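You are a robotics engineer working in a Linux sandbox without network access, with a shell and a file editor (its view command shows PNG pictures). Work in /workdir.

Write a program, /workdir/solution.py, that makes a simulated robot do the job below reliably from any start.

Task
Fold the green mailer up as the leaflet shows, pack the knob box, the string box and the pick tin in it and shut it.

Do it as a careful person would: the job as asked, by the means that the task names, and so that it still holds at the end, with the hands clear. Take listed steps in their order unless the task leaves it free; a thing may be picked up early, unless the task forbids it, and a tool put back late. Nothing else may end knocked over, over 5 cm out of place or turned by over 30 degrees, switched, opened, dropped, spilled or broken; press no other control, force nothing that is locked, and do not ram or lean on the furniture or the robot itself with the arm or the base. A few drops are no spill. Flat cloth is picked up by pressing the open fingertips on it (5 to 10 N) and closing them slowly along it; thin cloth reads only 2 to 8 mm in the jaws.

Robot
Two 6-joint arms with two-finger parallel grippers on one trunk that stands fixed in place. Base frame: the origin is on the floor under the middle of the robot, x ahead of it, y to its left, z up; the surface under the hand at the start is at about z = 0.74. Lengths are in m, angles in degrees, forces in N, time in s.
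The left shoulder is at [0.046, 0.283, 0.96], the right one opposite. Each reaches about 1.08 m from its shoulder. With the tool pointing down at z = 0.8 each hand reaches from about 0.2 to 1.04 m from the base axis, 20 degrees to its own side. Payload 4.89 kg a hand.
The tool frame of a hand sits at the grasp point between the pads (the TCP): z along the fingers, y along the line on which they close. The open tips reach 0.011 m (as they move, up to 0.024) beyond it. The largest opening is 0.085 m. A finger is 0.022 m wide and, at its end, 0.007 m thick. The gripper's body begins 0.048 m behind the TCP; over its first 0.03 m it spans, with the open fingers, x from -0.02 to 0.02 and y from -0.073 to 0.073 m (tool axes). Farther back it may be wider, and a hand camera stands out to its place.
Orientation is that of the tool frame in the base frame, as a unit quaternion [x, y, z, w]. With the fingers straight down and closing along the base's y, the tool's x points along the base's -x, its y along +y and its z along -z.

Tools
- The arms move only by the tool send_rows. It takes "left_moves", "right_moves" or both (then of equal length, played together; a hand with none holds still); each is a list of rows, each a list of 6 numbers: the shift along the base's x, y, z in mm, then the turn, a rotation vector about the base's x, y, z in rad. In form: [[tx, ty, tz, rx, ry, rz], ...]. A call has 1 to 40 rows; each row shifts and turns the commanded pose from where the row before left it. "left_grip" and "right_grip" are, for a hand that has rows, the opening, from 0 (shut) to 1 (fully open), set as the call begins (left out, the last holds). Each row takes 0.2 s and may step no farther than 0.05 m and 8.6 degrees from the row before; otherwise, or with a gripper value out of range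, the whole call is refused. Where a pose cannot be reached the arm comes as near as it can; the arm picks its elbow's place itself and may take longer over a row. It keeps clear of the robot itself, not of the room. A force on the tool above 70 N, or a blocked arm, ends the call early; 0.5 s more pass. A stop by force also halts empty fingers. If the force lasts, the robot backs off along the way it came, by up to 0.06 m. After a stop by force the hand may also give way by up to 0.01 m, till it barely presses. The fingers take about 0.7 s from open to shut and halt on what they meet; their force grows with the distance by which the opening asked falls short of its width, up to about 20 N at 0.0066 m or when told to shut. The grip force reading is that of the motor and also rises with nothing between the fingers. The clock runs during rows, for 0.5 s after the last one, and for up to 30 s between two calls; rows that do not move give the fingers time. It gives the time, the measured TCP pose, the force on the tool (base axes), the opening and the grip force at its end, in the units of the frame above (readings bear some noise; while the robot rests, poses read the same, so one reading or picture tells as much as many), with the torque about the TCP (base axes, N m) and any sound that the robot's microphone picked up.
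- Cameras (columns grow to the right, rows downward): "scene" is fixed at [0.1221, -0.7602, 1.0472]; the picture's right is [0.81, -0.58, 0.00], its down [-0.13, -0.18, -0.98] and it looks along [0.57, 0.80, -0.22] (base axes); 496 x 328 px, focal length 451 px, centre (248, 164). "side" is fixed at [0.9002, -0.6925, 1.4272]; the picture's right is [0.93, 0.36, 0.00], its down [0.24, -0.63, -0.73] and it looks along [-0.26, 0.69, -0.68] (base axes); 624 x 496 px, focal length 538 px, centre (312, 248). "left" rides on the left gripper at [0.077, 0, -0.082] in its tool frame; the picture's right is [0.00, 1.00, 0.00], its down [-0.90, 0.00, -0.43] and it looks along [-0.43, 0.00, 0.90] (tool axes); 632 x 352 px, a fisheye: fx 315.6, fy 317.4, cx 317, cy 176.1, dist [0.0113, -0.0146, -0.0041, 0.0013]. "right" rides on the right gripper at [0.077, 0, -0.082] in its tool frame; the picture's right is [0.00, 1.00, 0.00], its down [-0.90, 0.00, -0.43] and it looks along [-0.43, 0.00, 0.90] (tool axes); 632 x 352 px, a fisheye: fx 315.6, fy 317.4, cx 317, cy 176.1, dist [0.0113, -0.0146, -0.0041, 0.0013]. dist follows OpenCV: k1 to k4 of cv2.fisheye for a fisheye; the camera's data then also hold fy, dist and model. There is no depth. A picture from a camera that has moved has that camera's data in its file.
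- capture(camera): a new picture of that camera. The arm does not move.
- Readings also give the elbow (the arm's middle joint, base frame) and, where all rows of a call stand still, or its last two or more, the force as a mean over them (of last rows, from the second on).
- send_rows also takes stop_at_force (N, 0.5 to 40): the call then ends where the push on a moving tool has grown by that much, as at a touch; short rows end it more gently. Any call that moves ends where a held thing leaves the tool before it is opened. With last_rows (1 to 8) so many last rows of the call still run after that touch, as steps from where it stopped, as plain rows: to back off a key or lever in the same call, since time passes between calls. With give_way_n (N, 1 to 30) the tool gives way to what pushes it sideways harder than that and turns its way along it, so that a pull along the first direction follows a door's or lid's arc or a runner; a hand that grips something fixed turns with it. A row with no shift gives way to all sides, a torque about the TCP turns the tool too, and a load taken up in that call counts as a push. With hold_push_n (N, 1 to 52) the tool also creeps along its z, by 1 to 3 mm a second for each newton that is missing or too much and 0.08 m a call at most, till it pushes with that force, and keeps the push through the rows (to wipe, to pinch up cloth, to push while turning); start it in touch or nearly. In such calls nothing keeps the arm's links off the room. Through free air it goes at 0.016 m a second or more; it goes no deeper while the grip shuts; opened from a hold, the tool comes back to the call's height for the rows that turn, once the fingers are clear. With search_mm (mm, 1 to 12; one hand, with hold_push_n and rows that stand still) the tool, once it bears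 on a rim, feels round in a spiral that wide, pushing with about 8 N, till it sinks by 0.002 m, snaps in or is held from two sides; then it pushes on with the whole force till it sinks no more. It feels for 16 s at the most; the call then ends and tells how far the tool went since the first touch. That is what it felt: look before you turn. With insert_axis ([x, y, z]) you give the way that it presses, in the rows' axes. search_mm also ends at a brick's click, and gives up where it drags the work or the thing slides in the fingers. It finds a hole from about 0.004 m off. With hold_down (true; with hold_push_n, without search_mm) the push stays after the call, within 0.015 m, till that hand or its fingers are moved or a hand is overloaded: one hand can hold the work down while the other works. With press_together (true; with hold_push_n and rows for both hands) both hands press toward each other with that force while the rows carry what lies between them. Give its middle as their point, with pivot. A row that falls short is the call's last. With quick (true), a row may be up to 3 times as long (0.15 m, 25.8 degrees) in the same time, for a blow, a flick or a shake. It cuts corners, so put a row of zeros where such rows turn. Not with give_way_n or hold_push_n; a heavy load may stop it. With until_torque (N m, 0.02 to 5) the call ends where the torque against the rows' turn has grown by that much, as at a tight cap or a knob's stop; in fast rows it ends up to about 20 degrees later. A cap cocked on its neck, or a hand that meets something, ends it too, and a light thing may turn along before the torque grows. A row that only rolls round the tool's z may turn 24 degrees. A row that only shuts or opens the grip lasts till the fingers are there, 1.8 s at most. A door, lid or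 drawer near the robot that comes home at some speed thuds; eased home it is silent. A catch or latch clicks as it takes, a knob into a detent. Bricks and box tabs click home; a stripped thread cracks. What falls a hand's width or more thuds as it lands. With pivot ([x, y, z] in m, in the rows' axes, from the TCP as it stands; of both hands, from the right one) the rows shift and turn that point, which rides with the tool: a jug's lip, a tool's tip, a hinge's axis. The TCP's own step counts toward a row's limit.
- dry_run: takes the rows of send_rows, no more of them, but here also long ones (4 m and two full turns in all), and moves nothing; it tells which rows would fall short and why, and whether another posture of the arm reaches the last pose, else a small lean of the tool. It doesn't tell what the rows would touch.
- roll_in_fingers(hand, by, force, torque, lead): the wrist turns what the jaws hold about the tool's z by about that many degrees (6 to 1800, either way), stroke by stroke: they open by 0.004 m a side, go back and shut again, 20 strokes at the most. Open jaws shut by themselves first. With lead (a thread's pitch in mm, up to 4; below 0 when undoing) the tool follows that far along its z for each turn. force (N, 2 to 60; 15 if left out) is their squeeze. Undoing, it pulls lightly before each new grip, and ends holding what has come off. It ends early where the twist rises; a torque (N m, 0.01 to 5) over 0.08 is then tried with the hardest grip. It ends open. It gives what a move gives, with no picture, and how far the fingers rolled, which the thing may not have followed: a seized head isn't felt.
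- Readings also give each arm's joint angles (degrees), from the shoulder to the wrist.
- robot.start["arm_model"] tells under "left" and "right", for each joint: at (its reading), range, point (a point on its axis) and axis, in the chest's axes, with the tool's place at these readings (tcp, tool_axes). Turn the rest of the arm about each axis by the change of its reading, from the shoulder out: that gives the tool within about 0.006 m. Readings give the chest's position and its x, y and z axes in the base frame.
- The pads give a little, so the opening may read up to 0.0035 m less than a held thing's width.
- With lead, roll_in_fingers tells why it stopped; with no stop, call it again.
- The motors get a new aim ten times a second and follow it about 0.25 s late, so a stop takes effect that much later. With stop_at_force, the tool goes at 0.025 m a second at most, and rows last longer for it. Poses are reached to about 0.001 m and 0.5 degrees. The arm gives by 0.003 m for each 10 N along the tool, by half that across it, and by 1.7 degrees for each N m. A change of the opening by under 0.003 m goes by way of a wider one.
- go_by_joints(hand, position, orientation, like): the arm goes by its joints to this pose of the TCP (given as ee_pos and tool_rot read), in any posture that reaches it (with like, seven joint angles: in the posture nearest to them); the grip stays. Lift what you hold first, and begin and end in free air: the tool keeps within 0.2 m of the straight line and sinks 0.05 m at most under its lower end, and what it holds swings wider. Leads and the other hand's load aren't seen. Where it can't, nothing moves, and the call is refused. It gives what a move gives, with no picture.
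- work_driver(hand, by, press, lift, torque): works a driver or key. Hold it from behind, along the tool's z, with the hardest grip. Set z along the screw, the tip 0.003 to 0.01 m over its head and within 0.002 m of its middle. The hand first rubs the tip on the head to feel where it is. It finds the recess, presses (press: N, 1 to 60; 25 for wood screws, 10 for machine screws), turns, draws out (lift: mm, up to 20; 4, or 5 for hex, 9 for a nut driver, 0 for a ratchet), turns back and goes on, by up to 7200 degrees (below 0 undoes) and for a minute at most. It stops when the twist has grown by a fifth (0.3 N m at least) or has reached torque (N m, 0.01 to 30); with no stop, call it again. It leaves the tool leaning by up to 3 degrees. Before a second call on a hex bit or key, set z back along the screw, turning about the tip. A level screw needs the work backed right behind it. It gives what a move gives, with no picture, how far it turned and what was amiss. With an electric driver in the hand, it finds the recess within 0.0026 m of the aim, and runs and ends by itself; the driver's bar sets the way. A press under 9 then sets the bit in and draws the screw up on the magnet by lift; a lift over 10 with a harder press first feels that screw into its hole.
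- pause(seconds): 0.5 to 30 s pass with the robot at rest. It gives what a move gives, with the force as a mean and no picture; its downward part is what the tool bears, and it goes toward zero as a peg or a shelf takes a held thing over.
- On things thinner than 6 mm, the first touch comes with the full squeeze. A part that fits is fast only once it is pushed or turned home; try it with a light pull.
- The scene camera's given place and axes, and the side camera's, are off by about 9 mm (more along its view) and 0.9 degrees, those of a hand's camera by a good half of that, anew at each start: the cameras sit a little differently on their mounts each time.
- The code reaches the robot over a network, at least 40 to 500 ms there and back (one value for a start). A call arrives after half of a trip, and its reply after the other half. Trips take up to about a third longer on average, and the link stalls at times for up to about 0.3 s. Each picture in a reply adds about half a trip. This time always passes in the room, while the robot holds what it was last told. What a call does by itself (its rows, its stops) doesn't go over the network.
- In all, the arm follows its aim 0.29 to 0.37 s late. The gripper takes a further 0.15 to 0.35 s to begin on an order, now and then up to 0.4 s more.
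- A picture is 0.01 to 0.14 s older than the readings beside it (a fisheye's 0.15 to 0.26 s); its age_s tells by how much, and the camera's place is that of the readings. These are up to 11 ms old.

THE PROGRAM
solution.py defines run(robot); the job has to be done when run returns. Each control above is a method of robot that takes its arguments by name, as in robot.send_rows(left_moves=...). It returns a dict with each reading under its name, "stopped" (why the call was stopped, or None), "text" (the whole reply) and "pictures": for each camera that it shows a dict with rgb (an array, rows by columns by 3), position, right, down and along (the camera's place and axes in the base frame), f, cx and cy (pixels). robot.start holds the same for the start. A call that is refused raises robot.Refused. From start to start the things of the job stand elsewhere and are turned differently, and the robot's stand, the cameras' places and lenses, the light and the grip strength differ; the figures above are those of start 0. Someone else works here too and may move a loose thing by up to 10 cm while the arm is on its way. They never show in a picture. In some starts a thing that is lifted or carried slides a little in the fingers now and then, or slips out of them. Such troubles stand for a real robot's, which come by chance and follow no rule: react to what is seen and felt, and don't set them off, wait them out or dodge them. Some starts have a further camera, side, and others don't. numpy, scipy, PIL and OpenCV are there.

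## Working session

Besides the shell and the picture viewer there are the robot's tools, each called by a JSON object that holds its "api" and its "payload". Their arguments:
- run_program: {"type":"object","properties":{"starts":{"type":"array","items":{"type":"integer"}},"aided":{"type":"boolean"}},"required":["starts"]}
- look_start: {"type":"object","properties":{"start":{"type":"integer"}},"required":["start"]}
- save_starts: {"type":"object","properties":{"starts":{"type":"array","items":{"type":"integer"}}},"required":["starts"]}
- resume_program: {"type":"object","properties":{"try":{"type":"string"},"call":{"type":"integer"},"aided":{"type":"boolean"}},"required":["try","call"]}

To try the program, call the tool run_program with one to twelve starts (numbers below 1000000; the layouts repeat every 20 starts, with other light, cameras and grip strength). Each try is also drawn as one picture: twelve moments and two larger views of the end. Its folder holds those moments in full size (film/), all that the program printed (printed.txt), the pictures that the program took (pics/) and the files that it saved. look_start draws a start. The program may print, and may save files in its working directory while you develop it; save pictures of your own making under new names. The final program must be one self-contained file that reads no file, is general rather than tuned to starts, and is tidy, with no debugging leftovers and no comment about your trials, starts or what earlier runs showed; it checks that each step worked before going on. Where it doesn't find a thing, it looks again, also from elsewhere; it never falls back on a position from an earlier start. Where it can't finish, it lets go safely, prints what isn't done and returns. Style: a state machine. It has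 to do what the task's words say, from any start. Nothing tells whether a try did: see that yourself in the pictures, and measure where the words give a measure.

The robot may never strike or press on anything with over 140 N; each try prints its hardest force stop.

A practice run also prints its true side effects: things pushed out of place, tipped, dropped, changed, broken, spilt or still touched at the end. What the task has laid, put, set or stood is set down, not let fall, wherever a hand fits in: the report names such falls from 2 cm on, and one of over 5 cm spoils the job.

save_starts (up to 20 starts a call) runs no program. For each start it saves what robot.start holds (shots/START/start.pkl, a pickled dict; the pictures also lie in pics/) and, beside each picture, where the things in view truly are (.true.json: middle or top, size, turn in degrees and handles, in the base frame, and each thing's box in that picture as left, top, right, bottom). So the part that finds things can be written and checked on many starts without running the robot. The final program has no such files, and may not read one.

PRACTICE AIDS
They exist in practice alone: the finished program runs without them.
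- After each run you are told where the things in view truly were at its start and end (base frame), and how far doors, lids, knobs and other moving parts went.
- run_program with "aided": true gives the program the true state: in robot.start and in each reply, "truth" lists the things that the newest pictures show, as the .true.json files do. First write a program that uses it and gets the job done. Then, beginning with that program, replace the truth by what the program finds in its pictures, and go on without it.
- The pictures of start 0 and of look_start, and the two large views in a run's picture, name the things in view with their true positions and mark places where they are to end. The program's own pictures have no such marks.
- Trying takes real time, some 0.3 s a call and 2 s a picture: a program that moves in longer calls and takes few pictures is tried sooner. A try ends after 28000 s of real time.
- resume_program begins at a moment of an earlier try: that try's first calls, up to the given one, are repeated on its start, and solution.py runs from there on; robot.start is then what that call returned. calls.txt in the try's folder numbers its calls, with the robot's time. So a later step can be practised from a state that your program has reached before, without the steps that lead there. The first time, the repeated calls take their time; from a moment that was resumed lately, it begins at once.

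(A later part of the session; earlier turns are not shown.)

```bash
cd /workdir/work; cat src/p6_job.py
```

```text
# ---------------------------------------------------------------- the job

ANY = np.nan
RIGHT, LEFT = 1, -1
HAND_ON = {RIGHT: "right", LEFT: "left"}
SIDE_OF = {"right": RIGHT, "left": LEFT}
FORWARD = (-1, 0)
Hold = namedtuple("Hold", "way spot rotation opening force")


def floor_hold(x, y, lean, pull):
    """The left fingertips on the open blank, drawing it against the other hand's push."""
    return Hold([((x, y, 70), stance(lean))], (x, y, CARD), stance(lean), 0, (0, pull, 38))


def flap_hold(side):
    """Open fingers on the flat side wall."""
    rotation = stance((28 * side, 0), (side, 0))
    return Hold([((205 * side, -10, 70), rotation), ((155 * side, 0, 35), rotation)],
                (150 * side, 0, CARD), rotation, 85, (0, 0, 36))


def inside_hold(side):
    """Fingertips on the floor between the standing walls."""
    x, entry, rotation = 33 * side, stance((8 * side, -26)), stance((8 * side, -18))
    return Hold([((160 * side, -35, 95), entry), ((x, -30, 90), entry), ((x, -14, 66), entry)],
                (x, -8, CARD), rotation, 0, (4 * side, 0, 35))


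def pinch_hold(side):
    """The finished side wall between the fingers."""
    rotation = stance((0, -18))
    return Hold([((190 * side, -50, 100), rotation), ((95 * side, -38, 80), rotation)],
                (95 * side, -26, 40), rotation, 34, (0, 0, 20))


def rim_hold(side):
    """Open fingers on top of the finished side wall, out of the lid's way."""
    rotation = stance((22 * side, 0), (side, 0))
    return Hold([((190 * side, -20, 110), rotation), ((103 * side, -3, 85), rotation)],
                (103 * side, -3, 61), rotation, 70, (0, 0, 28))


def on_flap(hinge, flat, upward, angle, radius, rotation, thickness=14):
    """Waypoint with the fingertips on the back of a flap that is folded by that angle."""
    cos, sin = heading(angle)
    along = np.multiply(flat, cos) + np.multiply(upward, sin)
    normal = np.multiply(upward, cos) - np.multiply(flat, sin)
    return hinge + along * radius - normal * (CARD / 2 + tip_extent(rotation, normal, thickness)), rotation


def standby(side):
    """From here a hand is clear of the mailer at every stage and sees its own half of it."""
    return (190 * side, -30, 125), stance((15 * side, -12))


def require(condition, complaint):
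    if not condition:
        raise StepFailed(complaint)


class Workplace:
    """What is known about the table, and the ways to look at, hold and carry the things on it."""

    def __init__(self, robot):
        self.robot = robot
        self.mailer = self.layout = self.route = None
        self.in_place = False
        self.arms = Arms(robot, self.frame)
        self.mounts = {hand: np.zeros(6) for hand in HANDS}
        self.items, self.holds = {}, {}

    def frame(self):
        return self.mailer.pose if self.in_place else np.zeros(3)

    def capture(self, hand):
        return View(self.robot.capture(camera=hand)["pictures"][hand], hand, self.mounts[hand])

    def views_from(self, *places):
        views = []
        for place in places:
            self.arms.move({hand: [pose] for hand, pose in place.items()}, step=40)
            views += [self.capture(hand) for hand in place]
        return views

    def inspect(self, side, ranges=None):
        """Go to standby and bring the belief up to date; `ranges` bounds the creases in doubt."""
        hand, mailer, ranges = HAND_ON[side], self.mailer, ranges or {}
        self.release(hand)
        doubtful, views = SHAPE.borne_by(ranges), []
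        for place in (standby(side), ((230 * side, -50, 220), stance((20 * side, -5)))):
            if np.linalg.norm(self.arms.tip(hand) - place[0]) > 12 or self.arms.opening(hand) > 2:
                self.arms.use_tip(hand)
                self.arms.settle(hand, *place, grip=0)
            views.append(self.capture(hand))
            if mailer.fit(views, without=doubtful) < 0.5:
                mailer.search(views[-1], doubtful)
                mailer.fit(views, without=doubtful)
            mailer.fit(views, self.loose_creases(), without=doubtful)
            seen = [mailer.measure(views, name, *limits) for name, limits in ranges.items()]
            if mailer.fit(views, self.loose_creases()) > 0.55 and all(seen):
                return views
        raise StepFailed("the mailer cannot be made out")

    def loose_creases(self):
        folds = self.mailer.folds
        locked = [(name, side) for side in HAND_ON if folds.get(("inner", side), 0) > 85
                  for name in ("front ear", "back ear", "top", "inner")]
        return [name for name in folds if name not in locked]

    def holding(self, hand, hold):
        return (hand in self.holds and self.holds[hand].spot == hold.spot
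                and np.linalg.norm((self.arms.tip(hand) - hold.spot)[:2]) < 8)

    def hold(self, side, hold):
        hand, arms = HAND_ON[side], self.arms
        if not self.holding(hand, hold):
            self.release(hand)
            pinch = hold.spot == pinch_hold(side).spot
            arms.use_tip(hand, 9 if pinch else hold.opening)
            arms.resync(hand)
            self.holds[hand] = hold
            arms.go(hand, *hold.way, (np.add(hold.spot, (0, 0, 14)), hold.rotation), grip=hold.opening)
            corner = 0 if pinch else tip_extent(hold.rotation, (0, 0, 1)) - 2.5
            arms.settle(hand, np.add(hold.spot, (0, 0, corner)), hold.rotation, step=5)
            if pinch:
                arms.set_grip(hand, 0)
            else:
                arms.press({hand: (ANY, ANY, 10)}, tolerance=6)
            if abs(arms.opening(hand) - (10 if pinch else hold.opening)) > 4:
                self.release(hand)
                raise StepFailed("the fingers missed their place on the mailer")
        arms.press({hand: hold.force}, stride=6, tolerance=3, rounds=5)
        require(arms.force(hand)[2] > 0.5 * hold.force[2], "the mailer is not held down")

    def steady(self, side, hold, ranges=None):
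        """Hold the mailer down with the other hand, and look at it with the hand on this side."""
        for _ in range(3):
            self.hold(-side, hold)
            self.inspect(side, ranges)
            if self.holding(HAND_ON[-side], hold):
                return
        raise StepFailed("the mailer does not stay under the fingers")

    def release(self, hand):
        hold, arms = self.holds.pop(hand, None), self.arms
        if hold:
            arms.press({hand: (0, 0, 5)}, stride=12, tolerance=4, rounds=2)
            if arms.opening(hand) < hold.opening - 10:
                arms.set_grip(hand, hold.opening)
            arms.go(hand, arms.aim(hand)[0] + (0, 0, 14), *hold.way[::-1])

    def stand_by(self, side):
        hand = HAND_ON[side]
        self.release(hand)
        self.arms.use_tip(hand)
        self.arms.settle(hand, *standby(side), grip=0)

    def back_off(self, let_go):
        """Take the free hands up off the work and then, if told to let go, a holding hand too."""
        arms = self.arms
        for hand in sorted(HANDS, key=lambda h: h in self.holds):
            if hand not in self.holds:
                rotation = arms.aim(hand)[1]
                arms.resync(hand)
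                x, y, z = arms.tip(hand)
                arms.go(hand, (x, y, z), ((x, y, max(z, 85)), rotation), step=15, grip=arms.opening(hand) + 10)
                if self.in_place:
                    arms.go(hand, (230 * SIDE_OF[hand], y if y > 30 else min(y, -35), max(z, 100)))
            if self.in_place and (let_go or hand not in self.holds):
                self.stand_by(SIDE_OF[hand])

    def search_item(self, item):
        """Look for the item over the whole table, from more and more places."""
        self.arms.shift("left", (0, 0, max(0, 260 - self.arms.tip("left")[2])))
        self.in_place, was_in_place, views = False, self.in_place, []
        try:
            for x, y in ((500, 150), (680, 150), (400, 250), (520, -60), (680, -80)):
                views += self.views_from({"left": ((x, y, 330), stance((10, 0), FORWARD))})
                pose = Plan(views).find_item(item)
                if pose is not None:
                    self.items[item] = pose
                    return
        finally:
            self.in_place = was_in_place
        raise StepFailed(f"the {item.name} is not to be seen")

    def item_pose(self, item):
        pose, frame = self.items[item], self.frame()
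        return np.array([*unplaced(pose[:2], frame), pose[2] - frame[2]])

    def grip_side(self, item):
        """The end of the item over which the hand can lean."""
        pose = self.item_pose(item)

        def cost(end):
            hand = pose[:2] + np.outer([60, 100, 140], end)
            by_lid = self.in_place and np.any(np.all(abs(hand - [0, 15]) < [175, 85], 1))
            return (placed(end, (0, 0, self.frame()[2])) @ [1, -0.3] + 5 * by_lid
                    + 5 * (self.layout.least(self.layout.headroom, placed(hand, self.frame())) < 30))

        return min(heading(pose[2] + np.array([0, 180])), key=cost)

    def detour(self, point, rotation, height):
        """Way from beside the mailer to a point, turning the hand where the lid is far off."""
        way = [((-300, -20, height), rotation)] if self.in_place else []
        if self.in_place and point[0] > -260:
            way.append(((-300, point[1], height), rotation))
        return way

    def pick(self, item, lean, margin):
        """Grip the item across its width with the left hand and lift it a little."""
        arms, first = self.arms, True
        arms.use_tip("left", item.width)
        for _ in range(5):
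            end, before = self.grip_side(item), self.items[item]
            rotation, spot = stance(end * lean, end), self.item_pose(item)[:2] + 4 * end
            turned = (rotation * arms.aim("left")[1].inv()).magnitude() > 0.6
            way = self.detour(spot, rotation, 100) if first or turned else []
            if way:
                way = self.detour(arms.tip("left") * [1, not first, 1], arms.aim("left")[1],
                                  max(100, arms.tip("left")[2]))[::-1] + way
            arms.resync("left")
            arms.go("left", *way, ((*spot, 90), rotation), (*spot, 48), grip=item.width + 2 * margin)
            pose, first = Plan([self.capture("left")]).find_item(item), False
            if pose is None:
                self.search_item(item)
                continue
            self.items[item] = pose
            if np.linalg.norm(pose[:2] - before[:2]) < 15 and abs(wrap(2 * (pose[2] - before[2]))) < 24:
                break
        else:
            raise StepFailed(f"the {item.name} is not where it was seen")
        along = heading(self.item_pose(item)[2])
        end = along * np.sign(along @ end)
        rotation, spot = stance(end * lean, end), self.item_pose(item)[:2] + 4 * end
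        arms.settle("left", (*spot, item.height + 12), rotation)
        reached = arms.settle("left", (*spot, grip_height(item)), rotation, step=5, touch=8)
        if reached or arms.tip("left")[2] < grip_height(item) + 3:
            arms.set_grip("left", 0)
        height = arms.tip("left")[2]
        require(abs(arms.opening("left") - item.width) < 3.5, f"the {item.name} was missed")
        self.carry(item, (*spot, height + 38))
        return height

    def carry(self, item, *path, **how):
        arrived = self.arms.go("left", *path, carrying=True, **how)
        require(abs(self.arms.opening("left") - item.width) < 4 and (arrived or "touch" in how),
                f"the {item.name} left the fingers")
        return arrived

    def set_down(self, item, spot, height, rotation):
        """Lower the item till it bears on what is under it, and open the fingers."""
        self.arms.resync("left")
        self.carry(item, ((*spot, height + 7), rotation), (*spot, height - 2), step=3, touch=3)
        self.arms.set_grip("left", item.width + 8)


def grip_height(item):
    return max(7, item.height - 13)
```

```bash
cd /workdir/work; cat src/p0_head.py src/p1_model.py src/p5_arms.py; cat dbg.py; cat mk.py; cat ed.py
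```

```text
"""Fold the green mailer, pack the three parts in it and shut it.

Lengths are in mm, angles in degrees and forces in N. "Table" coordinates are the base frame
with z = 0 on the table top. "Mailer" coordinates have their origin under the middle of the
mailer's floor, x along its long side and y toward the lid.
"""
from collections import namedtuple

import cv2
import numpy as np
from scipy import ndimage
from scipy.spatial.transform import Rotation

TABLE_TOP = np.array([0.0, 0.0, 740.0])
HANDS = ("left", "right")


class StepFailed(Exception):
    """A step did not have the effect that it should have had."""


def unit(v):
    v = np.asarray(v, float)
    return v / (np.linalg.norm(v, axis=-1, keepdims=True) + 1e-12)


def heading(angle):
    return np.stack([np.cos(np.radians(angle)), np.sin(np.radians(angle))], -1)


def wrap(angle):
    return (angle + 180) % 360 - 180


def placed(points, pose):
    """Plane points of a frame at pose (x, y, yaw), in the coordinates of that pose."""
    return np.asarray(points, float) @ heading([pose[2], pose[2] + 90]) + pose[:2]


def unplaced(points, pose):
    return (np.asarray(points, float) - pose[:2]) @ heading([pose[2], pose[2] + 90]).T


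# ---------------------------------------------------------------- the mailer's shape

CARD = 3.0
Panel = namedtuple("Panel", "name parent hinge outward outline")


def _panels():
    def across(half):
        return half + [(-x, y) for x, y in reversed(half)]

    notch = [(11.2 * np.cos(a), -112.2 + 11.2 * np.sin(a)) for a in np.radians([0, 25, 50, 75])]
    panels = [
        Panel("floor", None, None, None, across([(98.3, -51.6), (98.3, 51.6)])),
        Panel("front", "floor", (0, -51.6), (0, -1),
              across(notch[::-1] + [(95, -112.2), (95, -51.6)])),
        Panel("back", "floor", (0, 51.6), (0, 1), across([(95, 51.6), (95, 112.5)])),
        Panel("lid", "back", (0, 112.5), (0, 1), across([(87.1, 112.5), (87.1, 212.3)])),
        Panel("tuck", "lid", (0, 212.3), (0, 1),
              across([(82.3, 212.3), (82.3, 247), (79.7, 256.5), (73, 264), (63, 267)])),
    ]
    ear = [(95, 53.7), (142, 56), (142, 94.4), (117, 109), (95, 110)]
    wing = [(87.1, 115.5), (102, 119.4), (119, 131.3), (139, 157.2), (139, 187.3), (87.1, 206.2)]
    for s in (1, -1):
        for name, parent, outline in (
            ("front ear", "front", [(x, -y) for x, y in reversed(ear)]),
            ("back ear", "back", ear),
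            ("wing", "lid", wing),
            ("outer", "floor", [(98.3, -52.5), (159.6, -52.5), (159.6, 52.5), (98.3, 52.5)]),
            ("top", ("outer", s), [(159.6, -48.6), (166.2, -48.6), (166.2, 48.6), (159.6, 48.6)]),
            ("inner", ("top", s), [(166.2, -48.6), (225.6, -45.6), (225.6, 45.6), (166.2, 48.6)]),
        ):
            panels.append(Panel((name, s), parent, (s * outline[0][0], 0), (s, 0),
                                [(s * x, y) for x, y in outline][::s]))
    return panels


class Shape:
    """The blank as hinged panels, with points spaced along every panel's edges."""

    CELL, REACH = 0.5, 300

    def __init__(self):
        self.panels = _panels()
        self.index = {p.name: i for i, p in enumerate(self.panels)}
        self.chart = np.full((int(2 * self.REACH / self.CELL),) * 2, 255, np.uint8)
        points, normals, owners = [], [], []
        for i, panel in enumerate(self.panels):
            corners = np.array(panel.outline, float)
            cv2.fillPoly(self.chart, [np.rint((corners + self.REACH) / self.CELL).astype(np.int32)], i)
            for a, b in zip(corners, np.roll(corners, -1, 0)):
                n = max(1, int(np.linalg.norm(b - a) / 6))
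                points += [a + (b - a) * (k + 1) / (n + 1) for k in range(n)]
                normals += [unit([b[1] - a[1], a[0] - b[0]])] * n
                owners += [i] * n
        self.points, self.normals, self.owner = map(np.array, (points, normals, owners))
        self.cut = self.panel_at(self.points + self.normals) == 255

    def panel_at(self, points):
        cell = np.clip(np.rint((points + self.REACH) / self.CELL), 0, len(self.chart) - 1).astype(int)
        return self.chart[cell[..., 1], cell[..., 0]]

    def borne_by(self, names):
        """Indices of the named panels and of all that hang on them."""
        names = set(names)
        for panel in self.panels:
            if panel.parent in names:
                names.add(panel.name)
        return [self.index[name] for name in names]

    def frames(self, pose, folds):
        """Axes and origin of each panel's middle plane in table coordinates."""
        axes = [Rotation.from_euler("z", pose[2], degrees=True).as_matrix()]
        origins = [np.array([pose[0], pose[1], CARD / 2])]
        for panel in self.panels[1:]:
            k, (ox, oy) = self.index[panel.parent], panel.outward
            turn = cv2.Rodrigues(np.radians(folds.get(panel.name, 0.0)) * np.array([oy, -ox, 0.0]))[0]
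            hinge = np.array([*panel.hinge, 0.0])
            origins.append(origins[k] + axes[k] @ (hinge - turn @ hinge))
            axes.append(axes[k] @ turn)
        return np.array(axes), np.array(origins)

    def hits(self, frames, eye, targets):
        """For each panel and target: the part of the way from the eye at which the ray meets it."""
        axes, origins = frames
        start = np.einsum("pij,pi->pj", axes, eye - origins)[:, None]
        way = (targets - eye) @ axes
        part = -start[..., 2] / np.where(abs(way[..., 2]) < 1e-9, 1e-9, way[..., 2])
        met = self.panel_at(start[..., :2] + part[..., None] * way[..., :2])
        return np.where((met == np.arange(len(axes))[:, None]) & (part > 0), part, np.inf)

    def edges(self, frames, eye):
        """Edge points at which green should end as seen from the eye.

        Gives their panels, their places in those panels' frames, and the directions away
        from the green and along the edge.
        """
        axes, origins = frames[0][self.owner], frames[1][self.owner]
        middle = origins + np.einsum("nij,nj->ni", axes[:, :, :2], self.points)
        outward = np.einsum("nij,nj->ni", axes[:, :, :2], self.normals)
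        sight = unit(eye - middle)
        face = axes[:, :, 2] * np.sign(np.sum(axes[:, :, 2] * sight, 1))[:, None]
        aside = unit(np.cross(np.cross(face, outward), sight))
        aside *= np.sign(np.sum(aside * outward, 1))[:, None]
        point = middle + CARD / 2 * np.where(self.cut[:, None], face, aside)
        distance = np.linalg.norm(eye - point, axis=1)
        inside = self.hits(frames, eye, point - 2 * aside)
        inside[self.owner, np.arange(len(point))] = np.inf
        outside = self.hits(frames, eye, point + 5 * aside).min(0)
        in_view = np.minimum(inside.min(0), outside) > 1 - 4 / distance
        cut_shows = self.cut & (CARD * np.sum(outward * sight, 1) / distance > 0.006)
        keep = in_view & (np.isinf(outside) | cut_shows)
        local = np.einsum("nij,ni->nj", axes, point - origins)
        return self.owner[keep], local[keep], aside[keep], np.cross(face, outward)[keep]


SHAPE = Shape()


# ---------------------------------------------------------------- moving the hands

def stance(lean=(0, 0), camera=(0, -1)):
    """Fingers down with the camera on that side, the hand leaning toward x and y by `lean`."""
    x, z = unit([*camera, 0]), np.array([0, 0, -1.0])
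    upright = Rotation.from_matrix(np.array([x, np.cross(z, x), z]).T)
    return Rotation.from_rotvec(np.radians([-lean[1], lean[0], 0])) * upright


def blend(a, b, part):
    return Rotation.from_rotvec((b * a.inv()).as_rotvec() * min(part, 1)) * a


def tip_extent(rotation, direction, thickness=14):
    """How far the fingertips stand out from their middle in that direction."""
    return abs(rotation.inv().apply(direction)) @ [11, thickness / 2, 0]


class Arms:
    """Moves the fingertips along paths that are given in the frame that `frame()` tells."""

    def __init__(self, robot, frame):
        self.robot, self.frame, self.reading = robot, frame, robot.start
        self.sent = {hand: self.tcp(hand) for hand in HANDS}
        self.offset = {}
        for hand in HANDS:
            self.use_tip(hand, 85)

    def use_tip(self, hand, opening=0, aside=0):
        """Steer by the point level with the tips at that opening, `aside` along the jaws' line."""
        self.offset[hand] = np.array([0, aside, np.sqrt(57.5 ** 2 - (opening / 2 - 5.7) ** 2) - 33.2])

    def tcp(self, hand):
        return (np.array(self.reading[hand + "_ee_pos"]) * 1000 - TABLE_TOP,
                Rotation.from_quat(self.reading[hand + "_tool_rot"]))

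    def axes(self):
        x, y, yaw = self.frame()
        return np.array([x, y, 0]), Rotation.from_euler("z", yaw, degrees=True)

    def local(self, hand, pose):
        origin, turn = self.axes()
        return turn.inv().apply(pose[0] + pose[1].apply(self.offset[hand]) - origin), turn.inv() * pose[1]

    def tip(self, hand):
        return self.local(hand, self.tcp(hand))[0]

    def aim(self, hand):
        return self.local(hand, self.sent[hand])

    def force(self, hand):
        force = self.reading.get(hand + "_mean force", self.reading[hand + "_force"])
        return self.axes()[1].inv().apply(force)

    def opening(self, hand):
        return self.reading[hand + "_gripper_width"] * 1000

    def resync(self, hand):
        """Count further moves from where the hand is, rather than from where it was sent."""
        self.sent[hand] = self.tcp(hand)

    def poses(self, paths, step, turn):
        """TCP poses, one for each row, along paths of points or (point, rotation) pairs."""
        origin, axes = self.axes()
        now, poses = {hand: self.aim(hand) for hand in paths}, {hand: [] for hand in paths}
        for i in range(max(map(len, paths.values()))):
            goals, count = {}, 1
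            for hand, path in paths.items():
                goal = path[min(i, len(path) - 1)]
                point, rotation = goal if len(goal) == 2 else (goal, now[hand][1])
                goals[hand] = np.array(point, float), rotation
                count = max(count, np.ceil(np.linalg.norm(point - now[hand][0]) / step - 1e-6),
                            np.ceil(np.degrees((rotation * now[hand][1].inv()).magnitude()) / turn))
            for hand, (point, rotation) in now.items():
                for part in np.arange(1, count + 1) / count:
                    tool = axes * blend(rotation, goals[hand][1], part)
                    tip = origin + axes.apply(point + (goals[hand][0] - point) * part)
                    poses[hand].append((tip - tool.apply(self.offset[hand]), tool))
            now = goals
        return poses

    def move(self, paths, step=30, turn=7, rest=2, grip=None, touch=None, carrying=False):
        """Run the hands' paths together; tells whether they ran to the end.

        They end early at a touch of that many N, or where a carried thing leaves the fingers.
        """
        options = {} if touch is None else {"stop_at_force": touch}
        if grip is not None:
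            options.update({hand + "_grip": min(1.0, grip / 85) for hand in paths})
        poses = {hand: row + row[-1:] * rest for hand, row in self.poses(paths, step, turn).items()}
        for first in range(0, len(next(iter(poses.values()))), 40):
            batch = {hand: row[first:first + 40] for hand, row in poses.items()}
            if self.send(batch, options):
                continue
            lost = "left the tool" in self.reading["text"]
            reason = self.reading["stopped"]
            self.renew_holds(paths)
            if (carrying and lost) or touch is not None:
                return False
            if not lost:
                raise StepFailed(f"a move was stopped ({reason})")
            done = first + np.argmin(sum(np.linalg.norm([p - self.sent[hand][0] for p, _ in row], axis=1)
                                         for hand, row in batch.items()))
            return self.move({hand: [self.local(hand, pose) for pose in row[done:]]
                              for hand, row in poses.items()}, step + 1, turn + 1, 1, grip)
        for hand in paths:
            if np.linalg.norm(self.tip(hand) - self.aim(hand)[0]) > 15 + np.linalg.norm(self.force(hand)):
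                self.resync(hand)
                raise StepFailed(f"the {hand} hand did not get where it was sent")
        return True

    def send(self, poses, options):
        rows = {hand + "_moves": [[*map(float, b[0] - a[0]), *map(float, (b[1] * a[1].inv()).as_rotvec())]
                                  for a, b in zip([self.sent[hand]] + row, row)]
                for hand, row in poses.items()}
        try:
            self.reading = self.robot.send_rows(**rows, **options)
        except self.robot.Refused as refusal:
            raise StepFailed(f"a move was refused ({refusal})") from refusal
        self.sent.update({hand: row[-1] for hand, row in poses.items()})
        return not self.reading["stopped"]

    def renew_holds(self, stopped_hands):
        """A stop takes the push off both hands: send the one that stood still back to its aim."""
        still = {hand: [self.aim(hand)] for hand in HANDS if hand not in stopped_hands
                 and np.linalg.norm(self.tip(hand) - self.aim(hand)[0]) > 3}
        for hand in HANDS:
            self.resync(hand)
        if still:
            self.send(self.poses(still, 30, 7), {})

    def go(self, hand, *path, **how):
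        return self.move({hand: path}, **how)

    def shift(self, hand, by, **how):
        return self.go(hand, self.aim(hand)[0] + by, **how)

    def set_grip(self, hand, opening):
        self.shift(hand, (0, 0, 0), rest=5, grip=opening)

    def settle(self, hand, point, rotation, **how):
        self.resync(hand)
        return self.go(hand, (point, rotation), **how)

    def hop(self, hand, point, rotation, height, **how):
        """Rise to that height, cross over and come down on the point."""
        upright = self.aim(hand)[1]
        self.resync(hand)
        x, y, z = self.tip(hand)
        self.go(hand, ((x, y, max(z, height)), upright), ((*point[:2], height), rotation), point, **how)

    def press(self, wanted, stride=3, tolerance=2, rounds=4):
        """Step until the forces on the hands are as wanted (nan: any); tells whether they are."""
        for left in range(rounds, -1, -1):
            errors = {hand: np.nan_to_num(self.force(hand) - force) for hand, force in wanted.items()}
            if max(abs(error).max() for error in errors.values()) < tolerance:
                return True
            if left:
                self.move({hand: [self.aim(hand)[0] + np.clip(error * [0.25, 0.25, 0.3], -stride, stride)]
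                           for hand, error in errors.items()}, rest=3)
        return False


# ======== development wrapper
import pickle,zlib,base64,time,re,traceback,sys
np.set_printoptions(precision=1,suppress=True,linewidth=250)
_L=open('log.txt','w'); _T={}; _N=[0,0.]
def log(*a): print(*a,file=_L,flush=True)
_NM={'front wall':'front','back wall':'back','lid':'lid','tuck flap':'tuck'}
for _w,_s in (('left',-1),('right',1)):
    for _a,_b in (('lid wing','wing'),('front ear','front ear'),('back ear','back ear'),('outer wall','outer'),('wall top','top'),('inner wall','inner')): _NM[_w+' '+_a]=(_b,_s)
def _sh(k): return {'front':'F','back':'B','lid':'LID','tuck':'TF'}[k] if isinstance(k,str) else 'lr'[k[1]>0]+''.join(w[0] for w in k[0].split()).upper()
def _who(): return '/'.join([f.name+(str(f.lineno) if i==0 else '') for i,f in enumerate([f for f in traceback.extract_stack() if 'solution' in f.filename and f.name not in ('run','work_through','<lambda>','act','send','move','go','send_rows','_who','capture','_insp','shift','_go')])])
class _R:
    def __init__(s,r): s.r=r; s.Refused=r.Refused; s.start=r.start; s.job=None; s.old={}
    def send_rows(s,**k):
        r=s.r.send_rows(**k); _N[0]+=1; _N[1]=r['clock']; a=s.job.arms; a.reading=r
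        ex=[l for l in r['text'].split('\n') if not l.startswith(('left','right','chest','clock','stops so'))]
        log(_N[0],_who(),*[f"{h[0].upper()}{a.tip(h)} F{a.force(h)} w{a.opening(h):.1f}" if h+'_moves' in k else (f"({h[0]}F{a.force(h)})" if h in s.job.holds else '') for h in HANDS],*[e[:150] for e in ex])
        return r
    def capture(s,camera):
        r=s.r.capture(camera=camera); _N[0]+=1; ch=[]
        for k in list(_T): del _T[k]
        for t in r.get('truth',[]):
            n=t['name']
            if n[13:] in _NM:
                k=_NM[n[13:]]; _T[k]=t['now']
                if abs(t['now']-s.old.get(k,0))>1: s.old[k]=t['now']; ch.append(f"{_sh(k)}={t['now']}")
            elif n in ('green mailer','knob box','string box','pick tin'):
                _T[n]=np.r_[np.array(t['centre'])*1000,t['yaw'],t['tilt']]
                if abs(_T[n]-s.old.get(n,0)).max()>1.5: s.old[n]=_T[n]; ch.append(f"{n}{np.r_[unplaced(_T[n][:2],s.job.frame()),_T[n][2],wrap(t['yaw']-s.job.frame()[2]),t['tilt']]}")
        log(_N[0],'PIC',camera,*ch); return r
_fit=Mailer.fit; _S=[]
def _f(s,*a,**k): r=_fit(s,*a,**k); _S.append(round(float(r),2)); return r
Mailer.fit=_f; _oi=Workplace.inspect
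def _insp(s,side,ranges=None,*a,**k):
    _S.clear()
    try: return _oi(s,side,ranges,*a,**k)
    finally:
        m=s.mailer; t=_T.get('green mailer')
        log('  SEE',_N[0],HAND_ON[side][0],_S,m.pose if t is None else np.r_[unplaced(t[:2],m.pose),wrap(t[3]-m.pose[2])],*[f"{_sh(k)}={v:.0f}"+(f"({_T[k]:.0f})" if k in _T else '') for k,v in m.folds.items() if k in (ranges or {}) or (abs(_T[k]-v)>2.5 if k in _T else k in ('front','back'))])
Workplace.inspect=_insp
class _D(list):
    def append(s,x): log('   item score',x)
DEBUG=_D()
def _dump(job,i):
    d={k:v for k,v in job.__dict__.items() if k not in ('robot','arms','mailer','layout','items','holds')}
    pickle.dump(dict(i=i,d=d,sent=job.arms.sent,offset=job.arms.offset,reading={k:v for k,v in job.arms.reading.items() if k not in('pictures','truth','arm_model')},mailer=job.mailer and job.mailer.__dict__,
        layout=job.layout and (job.layout.corner,np.uint8(np.minimum(job.layout.room,250)),np.uint8(np.minimum(job.layout.headroom,250))),items={k.name:v for k,v in job.items.items()},holds={k:tuple(v) for k,v in job.holds.items()}),open(f'state_{_N[0]}.pkl','wb'))
def run(robot):
    global STATES
    R=_R(robot); i0=0
    global RESUME
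    if robot.start.get('clock',9)<1: RESUME=None
    if RESUME:
        S=pickle.loads(zlib.decompress(base64.b64decode(RESUME[1]))); _N[0]=RESUME[0]; R.start=S['reading']
    job=R.job=Job(R)
    if RESUME:
        i0=S['i']; job.__dict__.update(S['d']); job.arms.sent=S['sent']; job.arms.offset=S['offset']; job.mailer=Mailer([0,0,0]); job.mailer.__dict__.update(S['mailer'])
        job.layout=L=Layout.__new__(Layout); L.plan=Plan([]); L.corner=S['layout'][0]; L.room,L.headroom=map(np.float32,S['layout'][1:])
        job.items={k:S['items'][k.name] for k in ITEMS}; job.holds={k:Hold(*v) for k,v in S['holds'].items()}
        if 'experiment' in globals(): return experiment(job,robot)
    class Stop(Exception): pass
    fails=[0]
    def wrapped(i,st):
        def act(job):
            _dump(job,i); log('==',_N[0],f'{_N[1]:.0f}s',st.goal,job.attempt)
            if i>=UNTIL or fails[0]>=FAILS: raise Stop
            try: return st.action(job)
            except StepFailed as e:
                log('!! FAIL',e); fails[0]+=not any(w in str(e) for w in('missed','left the fingers')); raise
        return st._replace(action=act)
    STATES=tuple(wrapped(i,s) for i,s in enumerate(STATES))
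    try: print('undone',[s.goal for s in work_through(job,i0)][:1])
    except Stop: print('stop')
import sys,glob,zlib,base64,ast,argparse
p=argparse.ArgumentParser(); p.add_argument('--final',action='store_true'); p.add_argument('--resume',nargs=2); p.add_argument('--until',type=int,default=99); p.add_argument('--fails',type=int,default=99); p.add_argument('--extra'); a=p.parse_args()
s=''.join(open(f).read() for f in sorted(glob.glob('/workdir/work/src/p*.py')))
if a.final: s=''.join(l for l in s.splitlines(True) if 'DEBUG' not in l)
else:
    r=None
    if a.resume: r=(int(a.resume[1]),base64.b64encode(zlib.compress(open(glob.glob(f'/workdir/runs/{a.resume[0]}/**/state_{a.resume[1]}.pkl',recursive=True)[0],'rb').read())).decode())
    s+=open('/workdir/work/dbg.py').read()+f'RESUME={r!r}\nUNTIL={a.until}\nFAILS={a.fails}\n'+(open(a.extra).read() if a.extra else '')
ast.parse(s); open('/workdir/solution.py','w').write(s)
def sub(p,*pairs):
    p='/workdir/work/src/'+p; s=open(p).read()
    for a,b in pairs:
        assert s.count(a)==1,(p,a,s.count(a)); s=s.replace(a,b)
    open(p,'w').write(s)
def cut(p,a,b,new):
    p='/workdir/work/src/'+p; s=open(p).read(); assert s.count(a)==1,(a,s.count(a))
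    i=s.index(a); j=s.index(b,i+1) if b else len(s); open(p,'w').write(s[:i]+new+s[j:])
```

```bash
cd /workdir; ls runs | tail -12; ls runs/040*103* | head -40; ls runs/040*103*/film; grep -n "shut the lid" runs/040*103*/log.txt; awk '/== 442/,0' runs/040*103*/log.txt | cut -c1-220
```

```text
038_start109
038_start112
038_start114
039_start100
039_start109
039_start114
040_start100
040_start102
040_start103
040_start109
040_start112
040_start114
calls.txt
film
film.png
log.txt
pics
printed.txt
solution.py
state_0.pkl
state_10.pkl
state_103.pkl
state_141.pkl
state_161.pkl
state_184.pkl
state_199.pkl
state_223.pkl
state_285.pkl
state_334.pkl
state_34.pkl
state_363.pkl
state_388.pkl
state_407.pkl
state_423.pkl
state_442.pkl
state_476.pkl
state_61.pkl
state_70.pkl
00_0s.png
01_42s.png
02_81s.png
03_124s.png
04_173s.png
05_244s.png
06_339s.png
07_474s.png
08_656s.png
09_768s.png
10_904s.png
11_1013s.png
517:== 442 875s shut the lid 0
556:== 476 952s shut the lid 1
== 442 875s shut the lid 0
443 shut1441/inspect/release/press  R[ 92.2 -26.   39.4] F[0.9 0.4 8. ] w9.4
444 shut1441/inspect/release/set_grip/_go  R[ 92.3 -26.9  35.9] F[ 0.2 -0.2  1.2] w34.3
445 shut1441/inspect/release/_go  R[187.1 -49.  100.3] F[0.5 0.1 0.2] w34.3
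446 shut1441/inspect/settle/_go  R[191.3 -29.8 125.1] F[-0.3  0.1  0.1] w0.2
447 PIC right rT=93.2
  SEE 447 r [0.68, 0.77, 0.78] [ 0.8 -2.9 -0.4] F=88 lFE=86(89) B=90 rI=92(86) rO=93(90) rT=88(93) rW=88(92) lW=100(92)
448 shut1442/steady/hold/_go L[-102.5   -3.6   74.5] F[-0.   0.4  0.1] w69.8 
449 shut1442/steady/hold/settle/_go L[-103.6   -3.2   62.8] F[0.3 0.1 0.1] w69.8 
450 shut1442/steady/hold/press L[-103.3   -3.1   60.9] F[-0.2  0.4  2.8] w70.4 
451 shut1442/steady/hold/press L[-103.3   -3.1   60.8] F[-0.5 -0.8  6.5] w71.0 
452 shut1442/steady/hold/press L[-102.9   -2.9   60. ] F[-0.3 -2.2 17.5] w72.2 
453 shut1442/steady/hold/press L[-102.7   -3.    59.5] F[-0.5 -2.3 23.8] w73.2 
454 shut1442/steady/hold/press L[-102.1   -3.    59.2] F[-0.6 -2.1 25.9] w73.5 
455 PIC right
  SEE 455 r [0.76, 0.76, 0.75] [ 1.2 -2.6 -0.3] lFE=86(90) B=90(85) LID=-8(-1) rT=88(93) rW=88(92) lW=104(92)
456 shut1445/_go (lF[-0.4 -2.1 26.3]) R[  1.3  30.4 186.8] F[-0.3 -0.2  0.2] w34.1
457 shut1447/_go (lF[ 0.3 -1.5 25.9]) R[  0.1 -40.   84.8] F[-2.  -2.2  2.9] w34.4
458 shut1447/_go (lF[-0.2 -1.5 25.6]) R[  0.3 -42.2  71.9] F[ 0. -3.  4.] w35.1
459 shut1450/_go (lF[-0.8 -1.4 25.3]) R[  0.2 -30.9  76.7] F[-0.1  3.  17.2] w35.1
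460 shut1453/_go (lF[-0.1 -1.8 25.5]) R[  0.2 -24.4  71.9] F[ 1.6 18.1 31.1] w39.6
461 shut1456/_go (lF[-0.9  1.5  2.2]) R[  0.1 -30.9  73.2] F[-1.4 -2.8  6.6] w35.6 stopped in row 3 (left hand): the held thing left the tool; the commanded pose is now the measured one
462 shut1456/_go/renew_holds L[-103.2   -3.5   45.4] F[-2.7  1.1  1. ] w72.2 
463 shut1456/_go (lF[-0.6 -0.7 -0.2]) R[  1.3 -32.7  76.8] F[-0.   0.5  0.3] w41.6 stopped in row 4 (right hand): the held thing left the tool; the commanded pose is now the measured one
464 shut1456/_go (lF[-0.2  0.3  0.1]) R[129.6 -33.4 126.1] F[ 0.6 -0.1  0. ] w34.6
465 shut1457/stand_by/release/press L[-102.5   -4.    44.2] F[-0.1 -0.3  0. ] w70.3 
466 shut1457/stand_by/release/press L[-103.4   -3.5   41. ] F[-0.1  0.1  0. ] w70.3 
467 shut1457/stand_by/release/_go L[-187.2  -18.8  110.1] F[-0.6 -0.2  0.2] w70.3 
468 shut1457/stand_by/settle/_go L[-192.4  -31.6  123.7] F[-0.3 -0.3  0.3] w0.0 
469 shut1459/inspect/settle/_go  R[190.3 -28.8 123.2] F[ 0.3  0.2 -0.1] w0.0
470 PIC right green mailer[ 11.1 -13.7 741.   -5.3   0. ] knob box[  5.9  -6.1 754.   84.7   0. ] string box[ 65.6 -11.7 752.   92.7   0. ] pick tin[-49.1   6.  751.   70.7   0. ]
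  SEE 470 r [0.5, 0.5, 0.66, 0.82] [ 1.6 -0.3 -0.7] F=86 lFE=86(90) B=93 LID=78 rBE=87(90) rI=92(86) rT=88(93) lO=94(90) rW=88(92) lW=104(91)
!! FAIL the lid does not stay shut
471 back_off944/_go L[-199.9  -34.6  124.8] F[-0.2 -0.1  0.1] w10.2 
472 back_off946/_go L[-229.6  -32.9  125.3] F[-0.5  0.1  0.1] w10.2 
473 back_off948/stand_by/settle/_go L[-191.2  -31.3  125.6] F[ 0.5  0.4 -0.1] w0.2 
474 back_off944/_go  R[181.6  -0.8 123.2] F[ 0.1 -0.1  0.2] w9.9
475 back_off946/_go  R[228.4 -35.7 122.9] F[ 0.5 -0.4 -0.1] w9.9
476 back_off948/stand_by/settle/_go  R[190.7 -28.5 125.5] F[-0.4 -0.   0.2] w0.0
== 476 952s shut the lid 1
477 PIC right
  SEE 477 r [0.82, 0.87, 0.86] [ 1.  -0.6 -0.5] F=85 lFE=86(90) B=93 rBE=87(90) rI=92(86) rT=88(93) lO=92(90) rW=88(92) lW=104(91)
478 shut1442/steady/hold/_go L[-101.3   -3.6   73.3] F[-0.1  0.2  0. ] w70.6 
479 shut1442/steady/hold/settle/_go L[-103.3   -2.8   63.4] F[0.  0.3 0.1] w70.6 
480 shut1442/steady/hold/press L[-103.1   -3.    61. ] F[-0.3 -1.   1.7] w71.1 
481 shut1442/steady/hold/press L[-103.7   -2.1   59.9] F[-0.6 -1.7  7.6] w71.1 
482 shut1442/steady/hold/press L[-103.8   -2.    59.4] F[-0.5 -2.  18. ] w72.1 
483 shut1442/steady/hold/press L[-103.8   -1.8   59.1] F[ 0.1 -2.2 22.4] w72.7 
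484 shut1442/steady/hold/press L[-103.3   -2.    58.7] F[-0.8 -2.2 24.5] w73.1 
485 shut1442/steady/hold/press L[-103.8   -2.3   58.6] F[-0.4 -1.9 26.9] w73.1 
486 PIC right knob box[ -3.7   8.6 754.   89.5   0. ] string box[ 56.3   8.  752.   97.5   0. ] pick tin[-58.5  17.  751.   75.5   0. ] LID=77.6 TF=98.0 F=85.9 B=91.0
  SEE 486 r [0.8, 0.83, 0.84] [ 1.2 -1.2 -0.2] lFE=86(90) TF=91(98) B=94(91) rT=88(93) lO=97(90) lW=104(91)
487 shut1445/_go (lF[-0.3 -2.2 26.2]) R[  0.6  31.5 186.9] F[ 0.2 -0.4 -0.1] w33.9
488 shut1447/_go (lF[-0.4 -2.5 26.9]) R[  0.7 -39.7  86.1] F[-0.  -0.5  0. ] w33.9
489 shut1447/_go (lF[-0.6 -1.7 25.8]) R[  1.2 -43.5  72.8] F[ 0.3 -5.9  7.7] w35.8
490 shut1450/_go (lF[-0.5 -1.7 25.8]) R[ -0.1 -29.5  77.1] F[ 1.5  3.2 14.6] w35.2
491 shut1453/_go (lF[-0.3 -7.3 21.3]) R[  0.  -31.4  67.1] F[ 4.   9.5 23.1] w37.4 stopped in row 9 (left hand): the held thing left the tool; the commanded pose is now the measured one
492 shut1453/_go/renew_holds L[-106.1   -7.4   44.8] F[-1.1  0.8  0.3] w71.5 
493 shut1453/_go (lF[-2.6  1.2  0.7]) R[  0.4 -30.9  65.9] F[2.7 1.6 6.8] w36.8
494 shut1456/_go (lF[-0.4 -0.2 -0.1]) R[ -0.  -33.1  75.1] F[ 0.6 -0.2  5.2] w34.5 stopped in row 3 (right hand): the held thing left the tool; the commanded pose is now the measured one
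495 shut1456/_go (lF[ 0.2 -0.3  0.2]) R[130.  -32.9 124.9] F[0.3 0.5 0.8] w33.4
496 shut1457/stand_by/release/press L[-105.2   -7.6   43.8] F[ 0.2 -0.  -0. ] w70.2 
497 shut1457/stand_by/release/press L[-104.    -8.2   41.6] F[-0.4  0.3  0.4] w70.2 
498 shut1457/stand_by/release/_go L[-189.7  -21.3  110.1] F[-0.6 -0.1  0.1] w70.2 
499 shut1457/stand_by/settle/_go L[-190.   -28.6  125.7] F[-0.3 -0.  -0.1] w0.0 
500 shut1459/inspect/settle/_go  R[189.6 -30.5 123.3] F[-0.   0.   0.1] w0.0
501 PIC right green mailer[ 11.  -13.5 741.   -6.2   0. ] knob box[  5.1  -5.3 754.   83.8   0. ] string box[ 66.  -12.6 752.   91.8   0. ] pick tin[-48.6   7.8 751.   69.8   0. ]
  SEE 501 r [0.68, 0.71, 0.74] [ 1.3 -1.  -0.4] F=85 lFE=86(90) B=93 LID=93 rBE=87(90) rI=92(87) rT=88(93) rW=88(92) lW=104(91)
```

```bash
cd /workdir/work; cat x1.py; cat tv.py; cat sw.py; ls
```

```text
_og=Arms.go
def _go(s,hand,*p,**k):
    r=_og(s,hand,*p,**k)
    if 'fold_side' in _who() and not any(w in _who() for w in ('square','lift_edge','inspect','press_tab')): s.robot.capture(hand)
    return r
Arms.go=_go
def experiment(job,robot):
    a=job.arms; a.reading=robot.start; h='right'; _N[0]=265
    job.mailer.pose=np.array([481.,-128.,-87.7]) if 0 else job.mailer.pose
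    a.resync(h); R=stance((0,-10)); of=np.sign(R.apply([0,1,0])[0]); job.capture(h)
    for w in (28,18,14,11,8,5):
        a.use_tip(h,max(w,9),max(w,9.6)/2*of)
        a.go(h,((100,-8,20),R),step=2,rest=4,grip=w); job.capture(h)
    a.set_grip(h,22); job.capture(h)
import glob,json,time,sys,numpy as np,cv2
from PIL import Image
np.set_printoptions(precision=1,suppress=True,linewidth=200)
for f in sorted(glob.glob('/workdir/work/src/p[0-4]*.py')): exec(compile(open(f).read(),f,'exec'))
def pic(f):
    d=json.load(open(f.replace('.png','.json'))); d['rgb']=np.array(Image.open(f).convert('RGB')); return d
def load(fs,mounts): return [View(pic(f),h,mounts[h]) for f in fs for h in HANDS if f.endswith(h+'.png')]
def files(run): return [f for f in sorted(glob.glob(f'/workdir/runs/{run}/pics/*.png'),key=lambda f:int(f.split('/')[-1].split('_')[0])) if '/000_' not in f and f.endswith(('left.png','right.png'))]
def draw(v,m,k=2):
    im=cv2.resize(v.rgb.clip(0,255).astype(np.uint8),None,fx=k,fy=k,interpolation=cv2.INTER_CUBIC)
    o,l,p,n=v.mailer_edges(m.frames())
    if len(o):
        s,ok=v.green_ends(p,n,2.5)
        for q,a,b in zip(p,s,ok): cv2.circle(im,tuple(np.rint((q+.5)*k-.5).astype(int)),1,(255,255,255) if b and abs(a)<1.5 else (255,0,255),-1)
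    return im
def save(ims,cols=2,out='/workdir/work/a.png'):
    ims=list(ims)+[np.zeros_like(ims[0])]*(-len(ims)%cols)
    Image.fromarray(np.vstack([np.hstack(ims[i:i+cols]) for i in range(0,len(ims),cols)])).save(out)
DEBUG=[]
def truth(s):
    seen={}
    for f in glob.glob(f"/workdir/shots/{s%20}/pics/*.true.json"):
        for t in json.load(open(f))["things"]:
            if "yaw" in t and "centre" in t: seen[t["name"]]=np.array([t["centre"][0]*1000,t["centre"][1]*1000,t["yaw"]])
    return seen
import pickle,re
def state(run,n):
    S=pickle.load(open(glob.glob(f'/workdir/runs/{run}/**/state_{n}.pkl',recursive=True)[0],'rb'))
    m=Mailer([0,0,0]); m.__dict__.update(S['mailer']); return m,S['d']['mounts']
def picof(run,call):
    L=[l.split()[:3] for l in open(f'/workdir/runs/{run}/log.txt') if re.match(r'\d+ PIC (left|right)',l)]
    h=[l[2] for l in L if int(l[0])==call][0]
    return [f for f in files(run) if f.endswith(h+'.png')][[int(l[0]) for l in L if l[2]==h].index(call)-len([l for l in L if l[2]==h])]
import sys,re,glob
for f in sorted(glob.glob(f'/workdir/runs/{sys.argv[1]}*/log.txt')):
    on=False; out=''
    for l in open(f):
        l=l.replace('/_go','')
        if l.startswith('=='):
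            if out: print(out); out=''
            on='lock the' in l
            if on: s='r' if 'right' in l else 'l'; out=f.split('/')[3][-3:]+s+l.split()[-1]+'@'+l.split()[1]+':'
        elif on:
            if ' PIC' in l: 
                m=re.findall(rf' (?:{s}([OTI]|FE|BE)|([FB]))=(-?[\d.]+)',l); out+=' '+''.join(f'{a or b}{float(c):.0f}' for a,b,c in m) if m else ''
            elif 'FAIL' in l: out+=' FAIL'
            elif re.match(r'\d+ fold_side\d+( |/set_grip)',l): out+=' |'+re.findall(r' w([\d.]+)',l)[-1].replace('0.0','0')+('!' if 'left the tool' in l else '')
            elif 'press_tab_home ' in l:
                m=re.search(r'[LR]\[\s*(\S+)\s+\S+\s+([\d.]+)\s*\] F\[\s*\S+\s+\S+\s+(-?[\d.]+)',l)
                if float(m[3])>2: out+=f' t{m[1]},{m[2]}/{float(m[3]):.0f}'
            if 'click' in l: out+=' CLICK'
    if out: print(out)
a.png
b.png
bak
cal.pkl
cam.py
dbg.py
e1.py
e_full.py
ed.py
geom.py
lib0.py
m_scene0.png
m_scene1.png
m_side0.png
m_side1.png
mk.py
mk.sh
mont.py
rect.py
src
st.py
sw.py
t1.py
t2.py
t3.py
t4.py
t5.py
t6.py
t7.py
t8.py
top.py
tv.py
x1.py
```

```bash
cd /workdir; cat start0/pics/000_side.true.json 2>/dev/null | head -c 3500 || ls shots/0/pics; ls shots/0/pics; grep -n "Item\|ITEMS\|_BOX\|_TIN" work/src/p3_table.py | head
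```

```text
000_left.json
000_left.png
000_left.true.json
000_right.json
000_right.png
000_right.true.json
000_scene.json
000_scene.png
000_scene.true.json
000_side.json
000_side.png
000_side.true.json
90:Item = namedtuple("Item", "name length width height colour")
91:STRING_BOX = Item("string box", 78, 46, 18, lambda red, blue: (blue > 0.55) & (red < -0.25))
92:PICK_TIN = Item("pick tin", 60, 40, 17, lambda red, blue: (blue < -0.22) & (abs(red + 0.05) < 0.17))
93:KNOB_BOX = Item("knob box", 74, 44, 22, lambda red, blue: (red > 0.2) & (blue > 0.05))
94:ITEMS = (STRING_BOX, PICK_TIN, KNOB_BOX)
```

View /workdir/runs/040_start103/film/11_1013s.png

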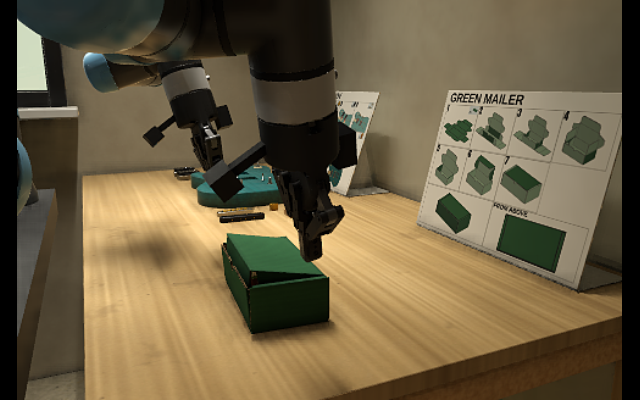

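```bash
cd /workdir; for s in 103 109 112; do echo "--- $s"; awk '/pack the string box 0/,/right wing/' runs/040_start$s/log.txt | grep -E "==|PIC.*(box|tin)|FAIL|set_down|pack[0-9]*/settle" | sed 's#/_go##; s/  */ /g' | cut -c1-190; done
```

```text
--- 103
== 334 652s pack the string box 0
348 PIC left string box[-171.8 -27.4 788. 89.7 0. ]
350 pack1388/set_down/carry L[21. 2. 11.] F[-0.4 0.2 0. ] w46.0 stopped in row 10 (left hand): the force on the tool changed by as much as was asked; the commanded pose now lies on the row's
351 pack1388/set_down/carry/renew_holds R[269.4 -59.3 140. ] F[0.8 0. 0.2] w0.0
352 pack1388/set_down/set_grip L[21.1 1.9 11. ] F[-0.1 0. -0.1] w54.1 
355 PIC left string box[ 21.3 7.5 752. 89.7 0. ]
358 pack1398/settle L[23.9 4.3 13.1] F[ 0.1 -0.1 -0.2] w0.0 
361 PIC left green mailer[ 5.3 -0.8 741. 0.7 0. ] string box[ 57.5 7.5 752. 98.7 0. ]
== 363 706s pack the pick tin 0
374 PIC left pick tin[-170.5 -22.6 784. 89.4 0. ]
376 pack1388/set_down/carry L[-18.3 0.6 8.1] F[-0.6 -1.2 2.5] w40.1 stopped in row 11 (left hand): the force on the tool changed by as much as was asked; the commanded pose now lies on the r
377 pack1388/set_down/set_grip L[-18.3 0.6 8.1] F[-0.2 0. 0. ] w47.8 
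380 PIC left pick tin[-18. 8.1 751. 89.4 0. ]
383 pack1398/settle L[-29.4 4.4 11.9] F[-0.1 -0.1 0.1] w0.0 
386 PIC left pick tin[-59.6 14. 751. 75.4 0. ]
== 388 757s pack the knob box 0
399 PIC left knob box[-167.8 -28.1 788. 90.3 0. ]
401 pack1388/set_down/carry L[-3.8 2.2 12.9] F[ 0. -1.3 0.1] w44.2 stopped in row 9 (left hand): the force on the tool changed by as much as was asked; the commanded pose now lies on the row
402 pack1388/set_down/set_grip L[-3.9 2.2 12.9] F[-0.1 -0.1 0.1] w51.9 
405 PIC left knob box[ -4. 4.1 754. 90.3 0. ] string box[ 56.5 5.1 752. 98.3 0. ]
== 407 791s fold in the right wing 0
--- 109
== 336 741s pack the string box 0
350 PIC left string box[-169.4 -29. 789. 90.1 0. ]
352 pack1388/set_down/carry L[20.3 1.7 11.6] F[0.3 0.6 0.9] w46.2 
353 pack1388/set_down/set_grip L[20.2 1.3 10.7] F[0.1 0.1 0.3] w53.5 
356 PIC left string box[ 20. 3.6 752. 90.1 0. ] TF=43.2
359 pack1398/settle L[22.8 3.7 12.3] F[-0.1 0.2 0.2] w0.0 
362 PIC left string box[ 57.6 7.8 752. 98.1 0. ]
== 364 812s pack the pick tin 0
!! FAIL the pick tin left the fingers
== 381 847s pack the pick tin 1
382 PIC right pick tin[-298. 231.5 748. 81.1 0. ]
396 PIC left pick tin[-170.4 -24.8 788. 90.1 0. ]
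398 pack1388/set_down/carry L[-18.1 0.2 9.8] F[-1. 0.3 2.7] w39.9 stopped in row 11 (left hand): the force on the tool changed by as much as was asked; the commanded pose now lies on the row
399 pack1388/set_down/carry/renew_holds R[269.1 -60.1 139.6] F[-0.5 -0.4 0.5] w0.0
400 pack1388/set_down/set_grip L[-18.1 0.2 9.8] F[-0. 0. -0.1] w47.5 
403 PIC left pick tin[-18.4 5.8 751. 90.1 0. ]
406 pack1398/settle L[-29.7 3.6 10.2] F[-0. -0. -0.1] w0.0 
409 PIC left pick tin[-60.1 11.1 751. 79.1 0. ]
== 411 912s pack the knob box 0
422 PIC left knob box[-170.7 -26.8 788. 90.1 0. ]
424 pack1388/set_down/carry L[-4.5 0.1 11.7] F[-0.7 0.1 2.6] w43.6 stopped in row 11 (left hand): the force on the tool changed by as much as was asked; the commanded pose now lies on the ro
425 pack1388/set_down/set_grip L[-4.5 0.1 11.7] F[-0. 0.1 -0. ] w52.0 
428 PIC left knob box[ -4.7 4.3 754. 90.1 0. ] string box[ 58.9 6.9 752. 99.1 0. ] pick tin[-63.2 11.4 751. 79.1 0. ]
== 430 951s fold in the right wing 0
--- 112
== 342 680s pack the string box 0
356 PIC left string box[-170.1 -26.4 786. -89.6 0. ]
358 pack1388/set_down/carry L[20.4 1.3 10.3] F[-0.9 0.4 3.8] w45.8 stopped in row 11 (left hand): the force on the tool changed by as much as was asked; the commanded pose now lies on the ro
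359 pack1388/set_down/set_grip L[20.4 1.3 10.3] F[-0.1 0.1 0.2] w54.1 
362 PIC left string box[ 20.6 5.8 752. -89.6 0. ]
365 pack1398/settle L[21.3 4.2 12.4] F[-0.5 0.2 0.5] w0.0 
368 PIC left green mailer[ 7.3 0.4 741. 0.4 0. ] string box[ 54.8 9.3 752. -81.6 0. ]
== 370 733s pack the pick tin 0
381 PIC left pick tin[-170.8 -23.1 787. -89.9 0. ]
383 pack1388/set_down/carry L[-19.6 1.3 10.3] F[-0.6 0.1 3.2] w40.0 stopped in row 11 (left hand): the force on the tool changed by as much as was asked; the commanded pose now lies on the r
384 pack1388/set_down/set_grip L[-19.6 1.3 10.3] F[ 0.1 -0. 0.2] w48.3 
387 PIC left pick tin[-19.1 6.4 751. -89.9 0. ]
390 pack1398/settle L[-30.8 4.5 12.5] F[-0.2 -0. 0.6] w0.0 
393 PIC left pick tin[ -60.9 12.5 751. -102.9 0. ] rI=105.1
== 395 784s pack the knob box 0
406 PIC left knob box[-168.9 -27. 789. -88.8 0. ]
408 pack1388/set_down/carry L[-6.5 1.3 13. ] F[-1.8 -0. 2.3] w44.3 stopped in row 10 (left hand): the force on the tool changed by as much as was asked; the commanded pose now lies on the ro
409 pack1388/set_down/set_grip L[-6.5 1.4 13.1] F[0.4 0.2 0.3] w51.8 
412 PIC left knob box[ -8.1 5. 754. -89.8 0. ] string box[ 37.2 9.8 752. -89.8 0. ] rT=68.0 rI=79.3
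== 414 823s fold in the right wing 0
```

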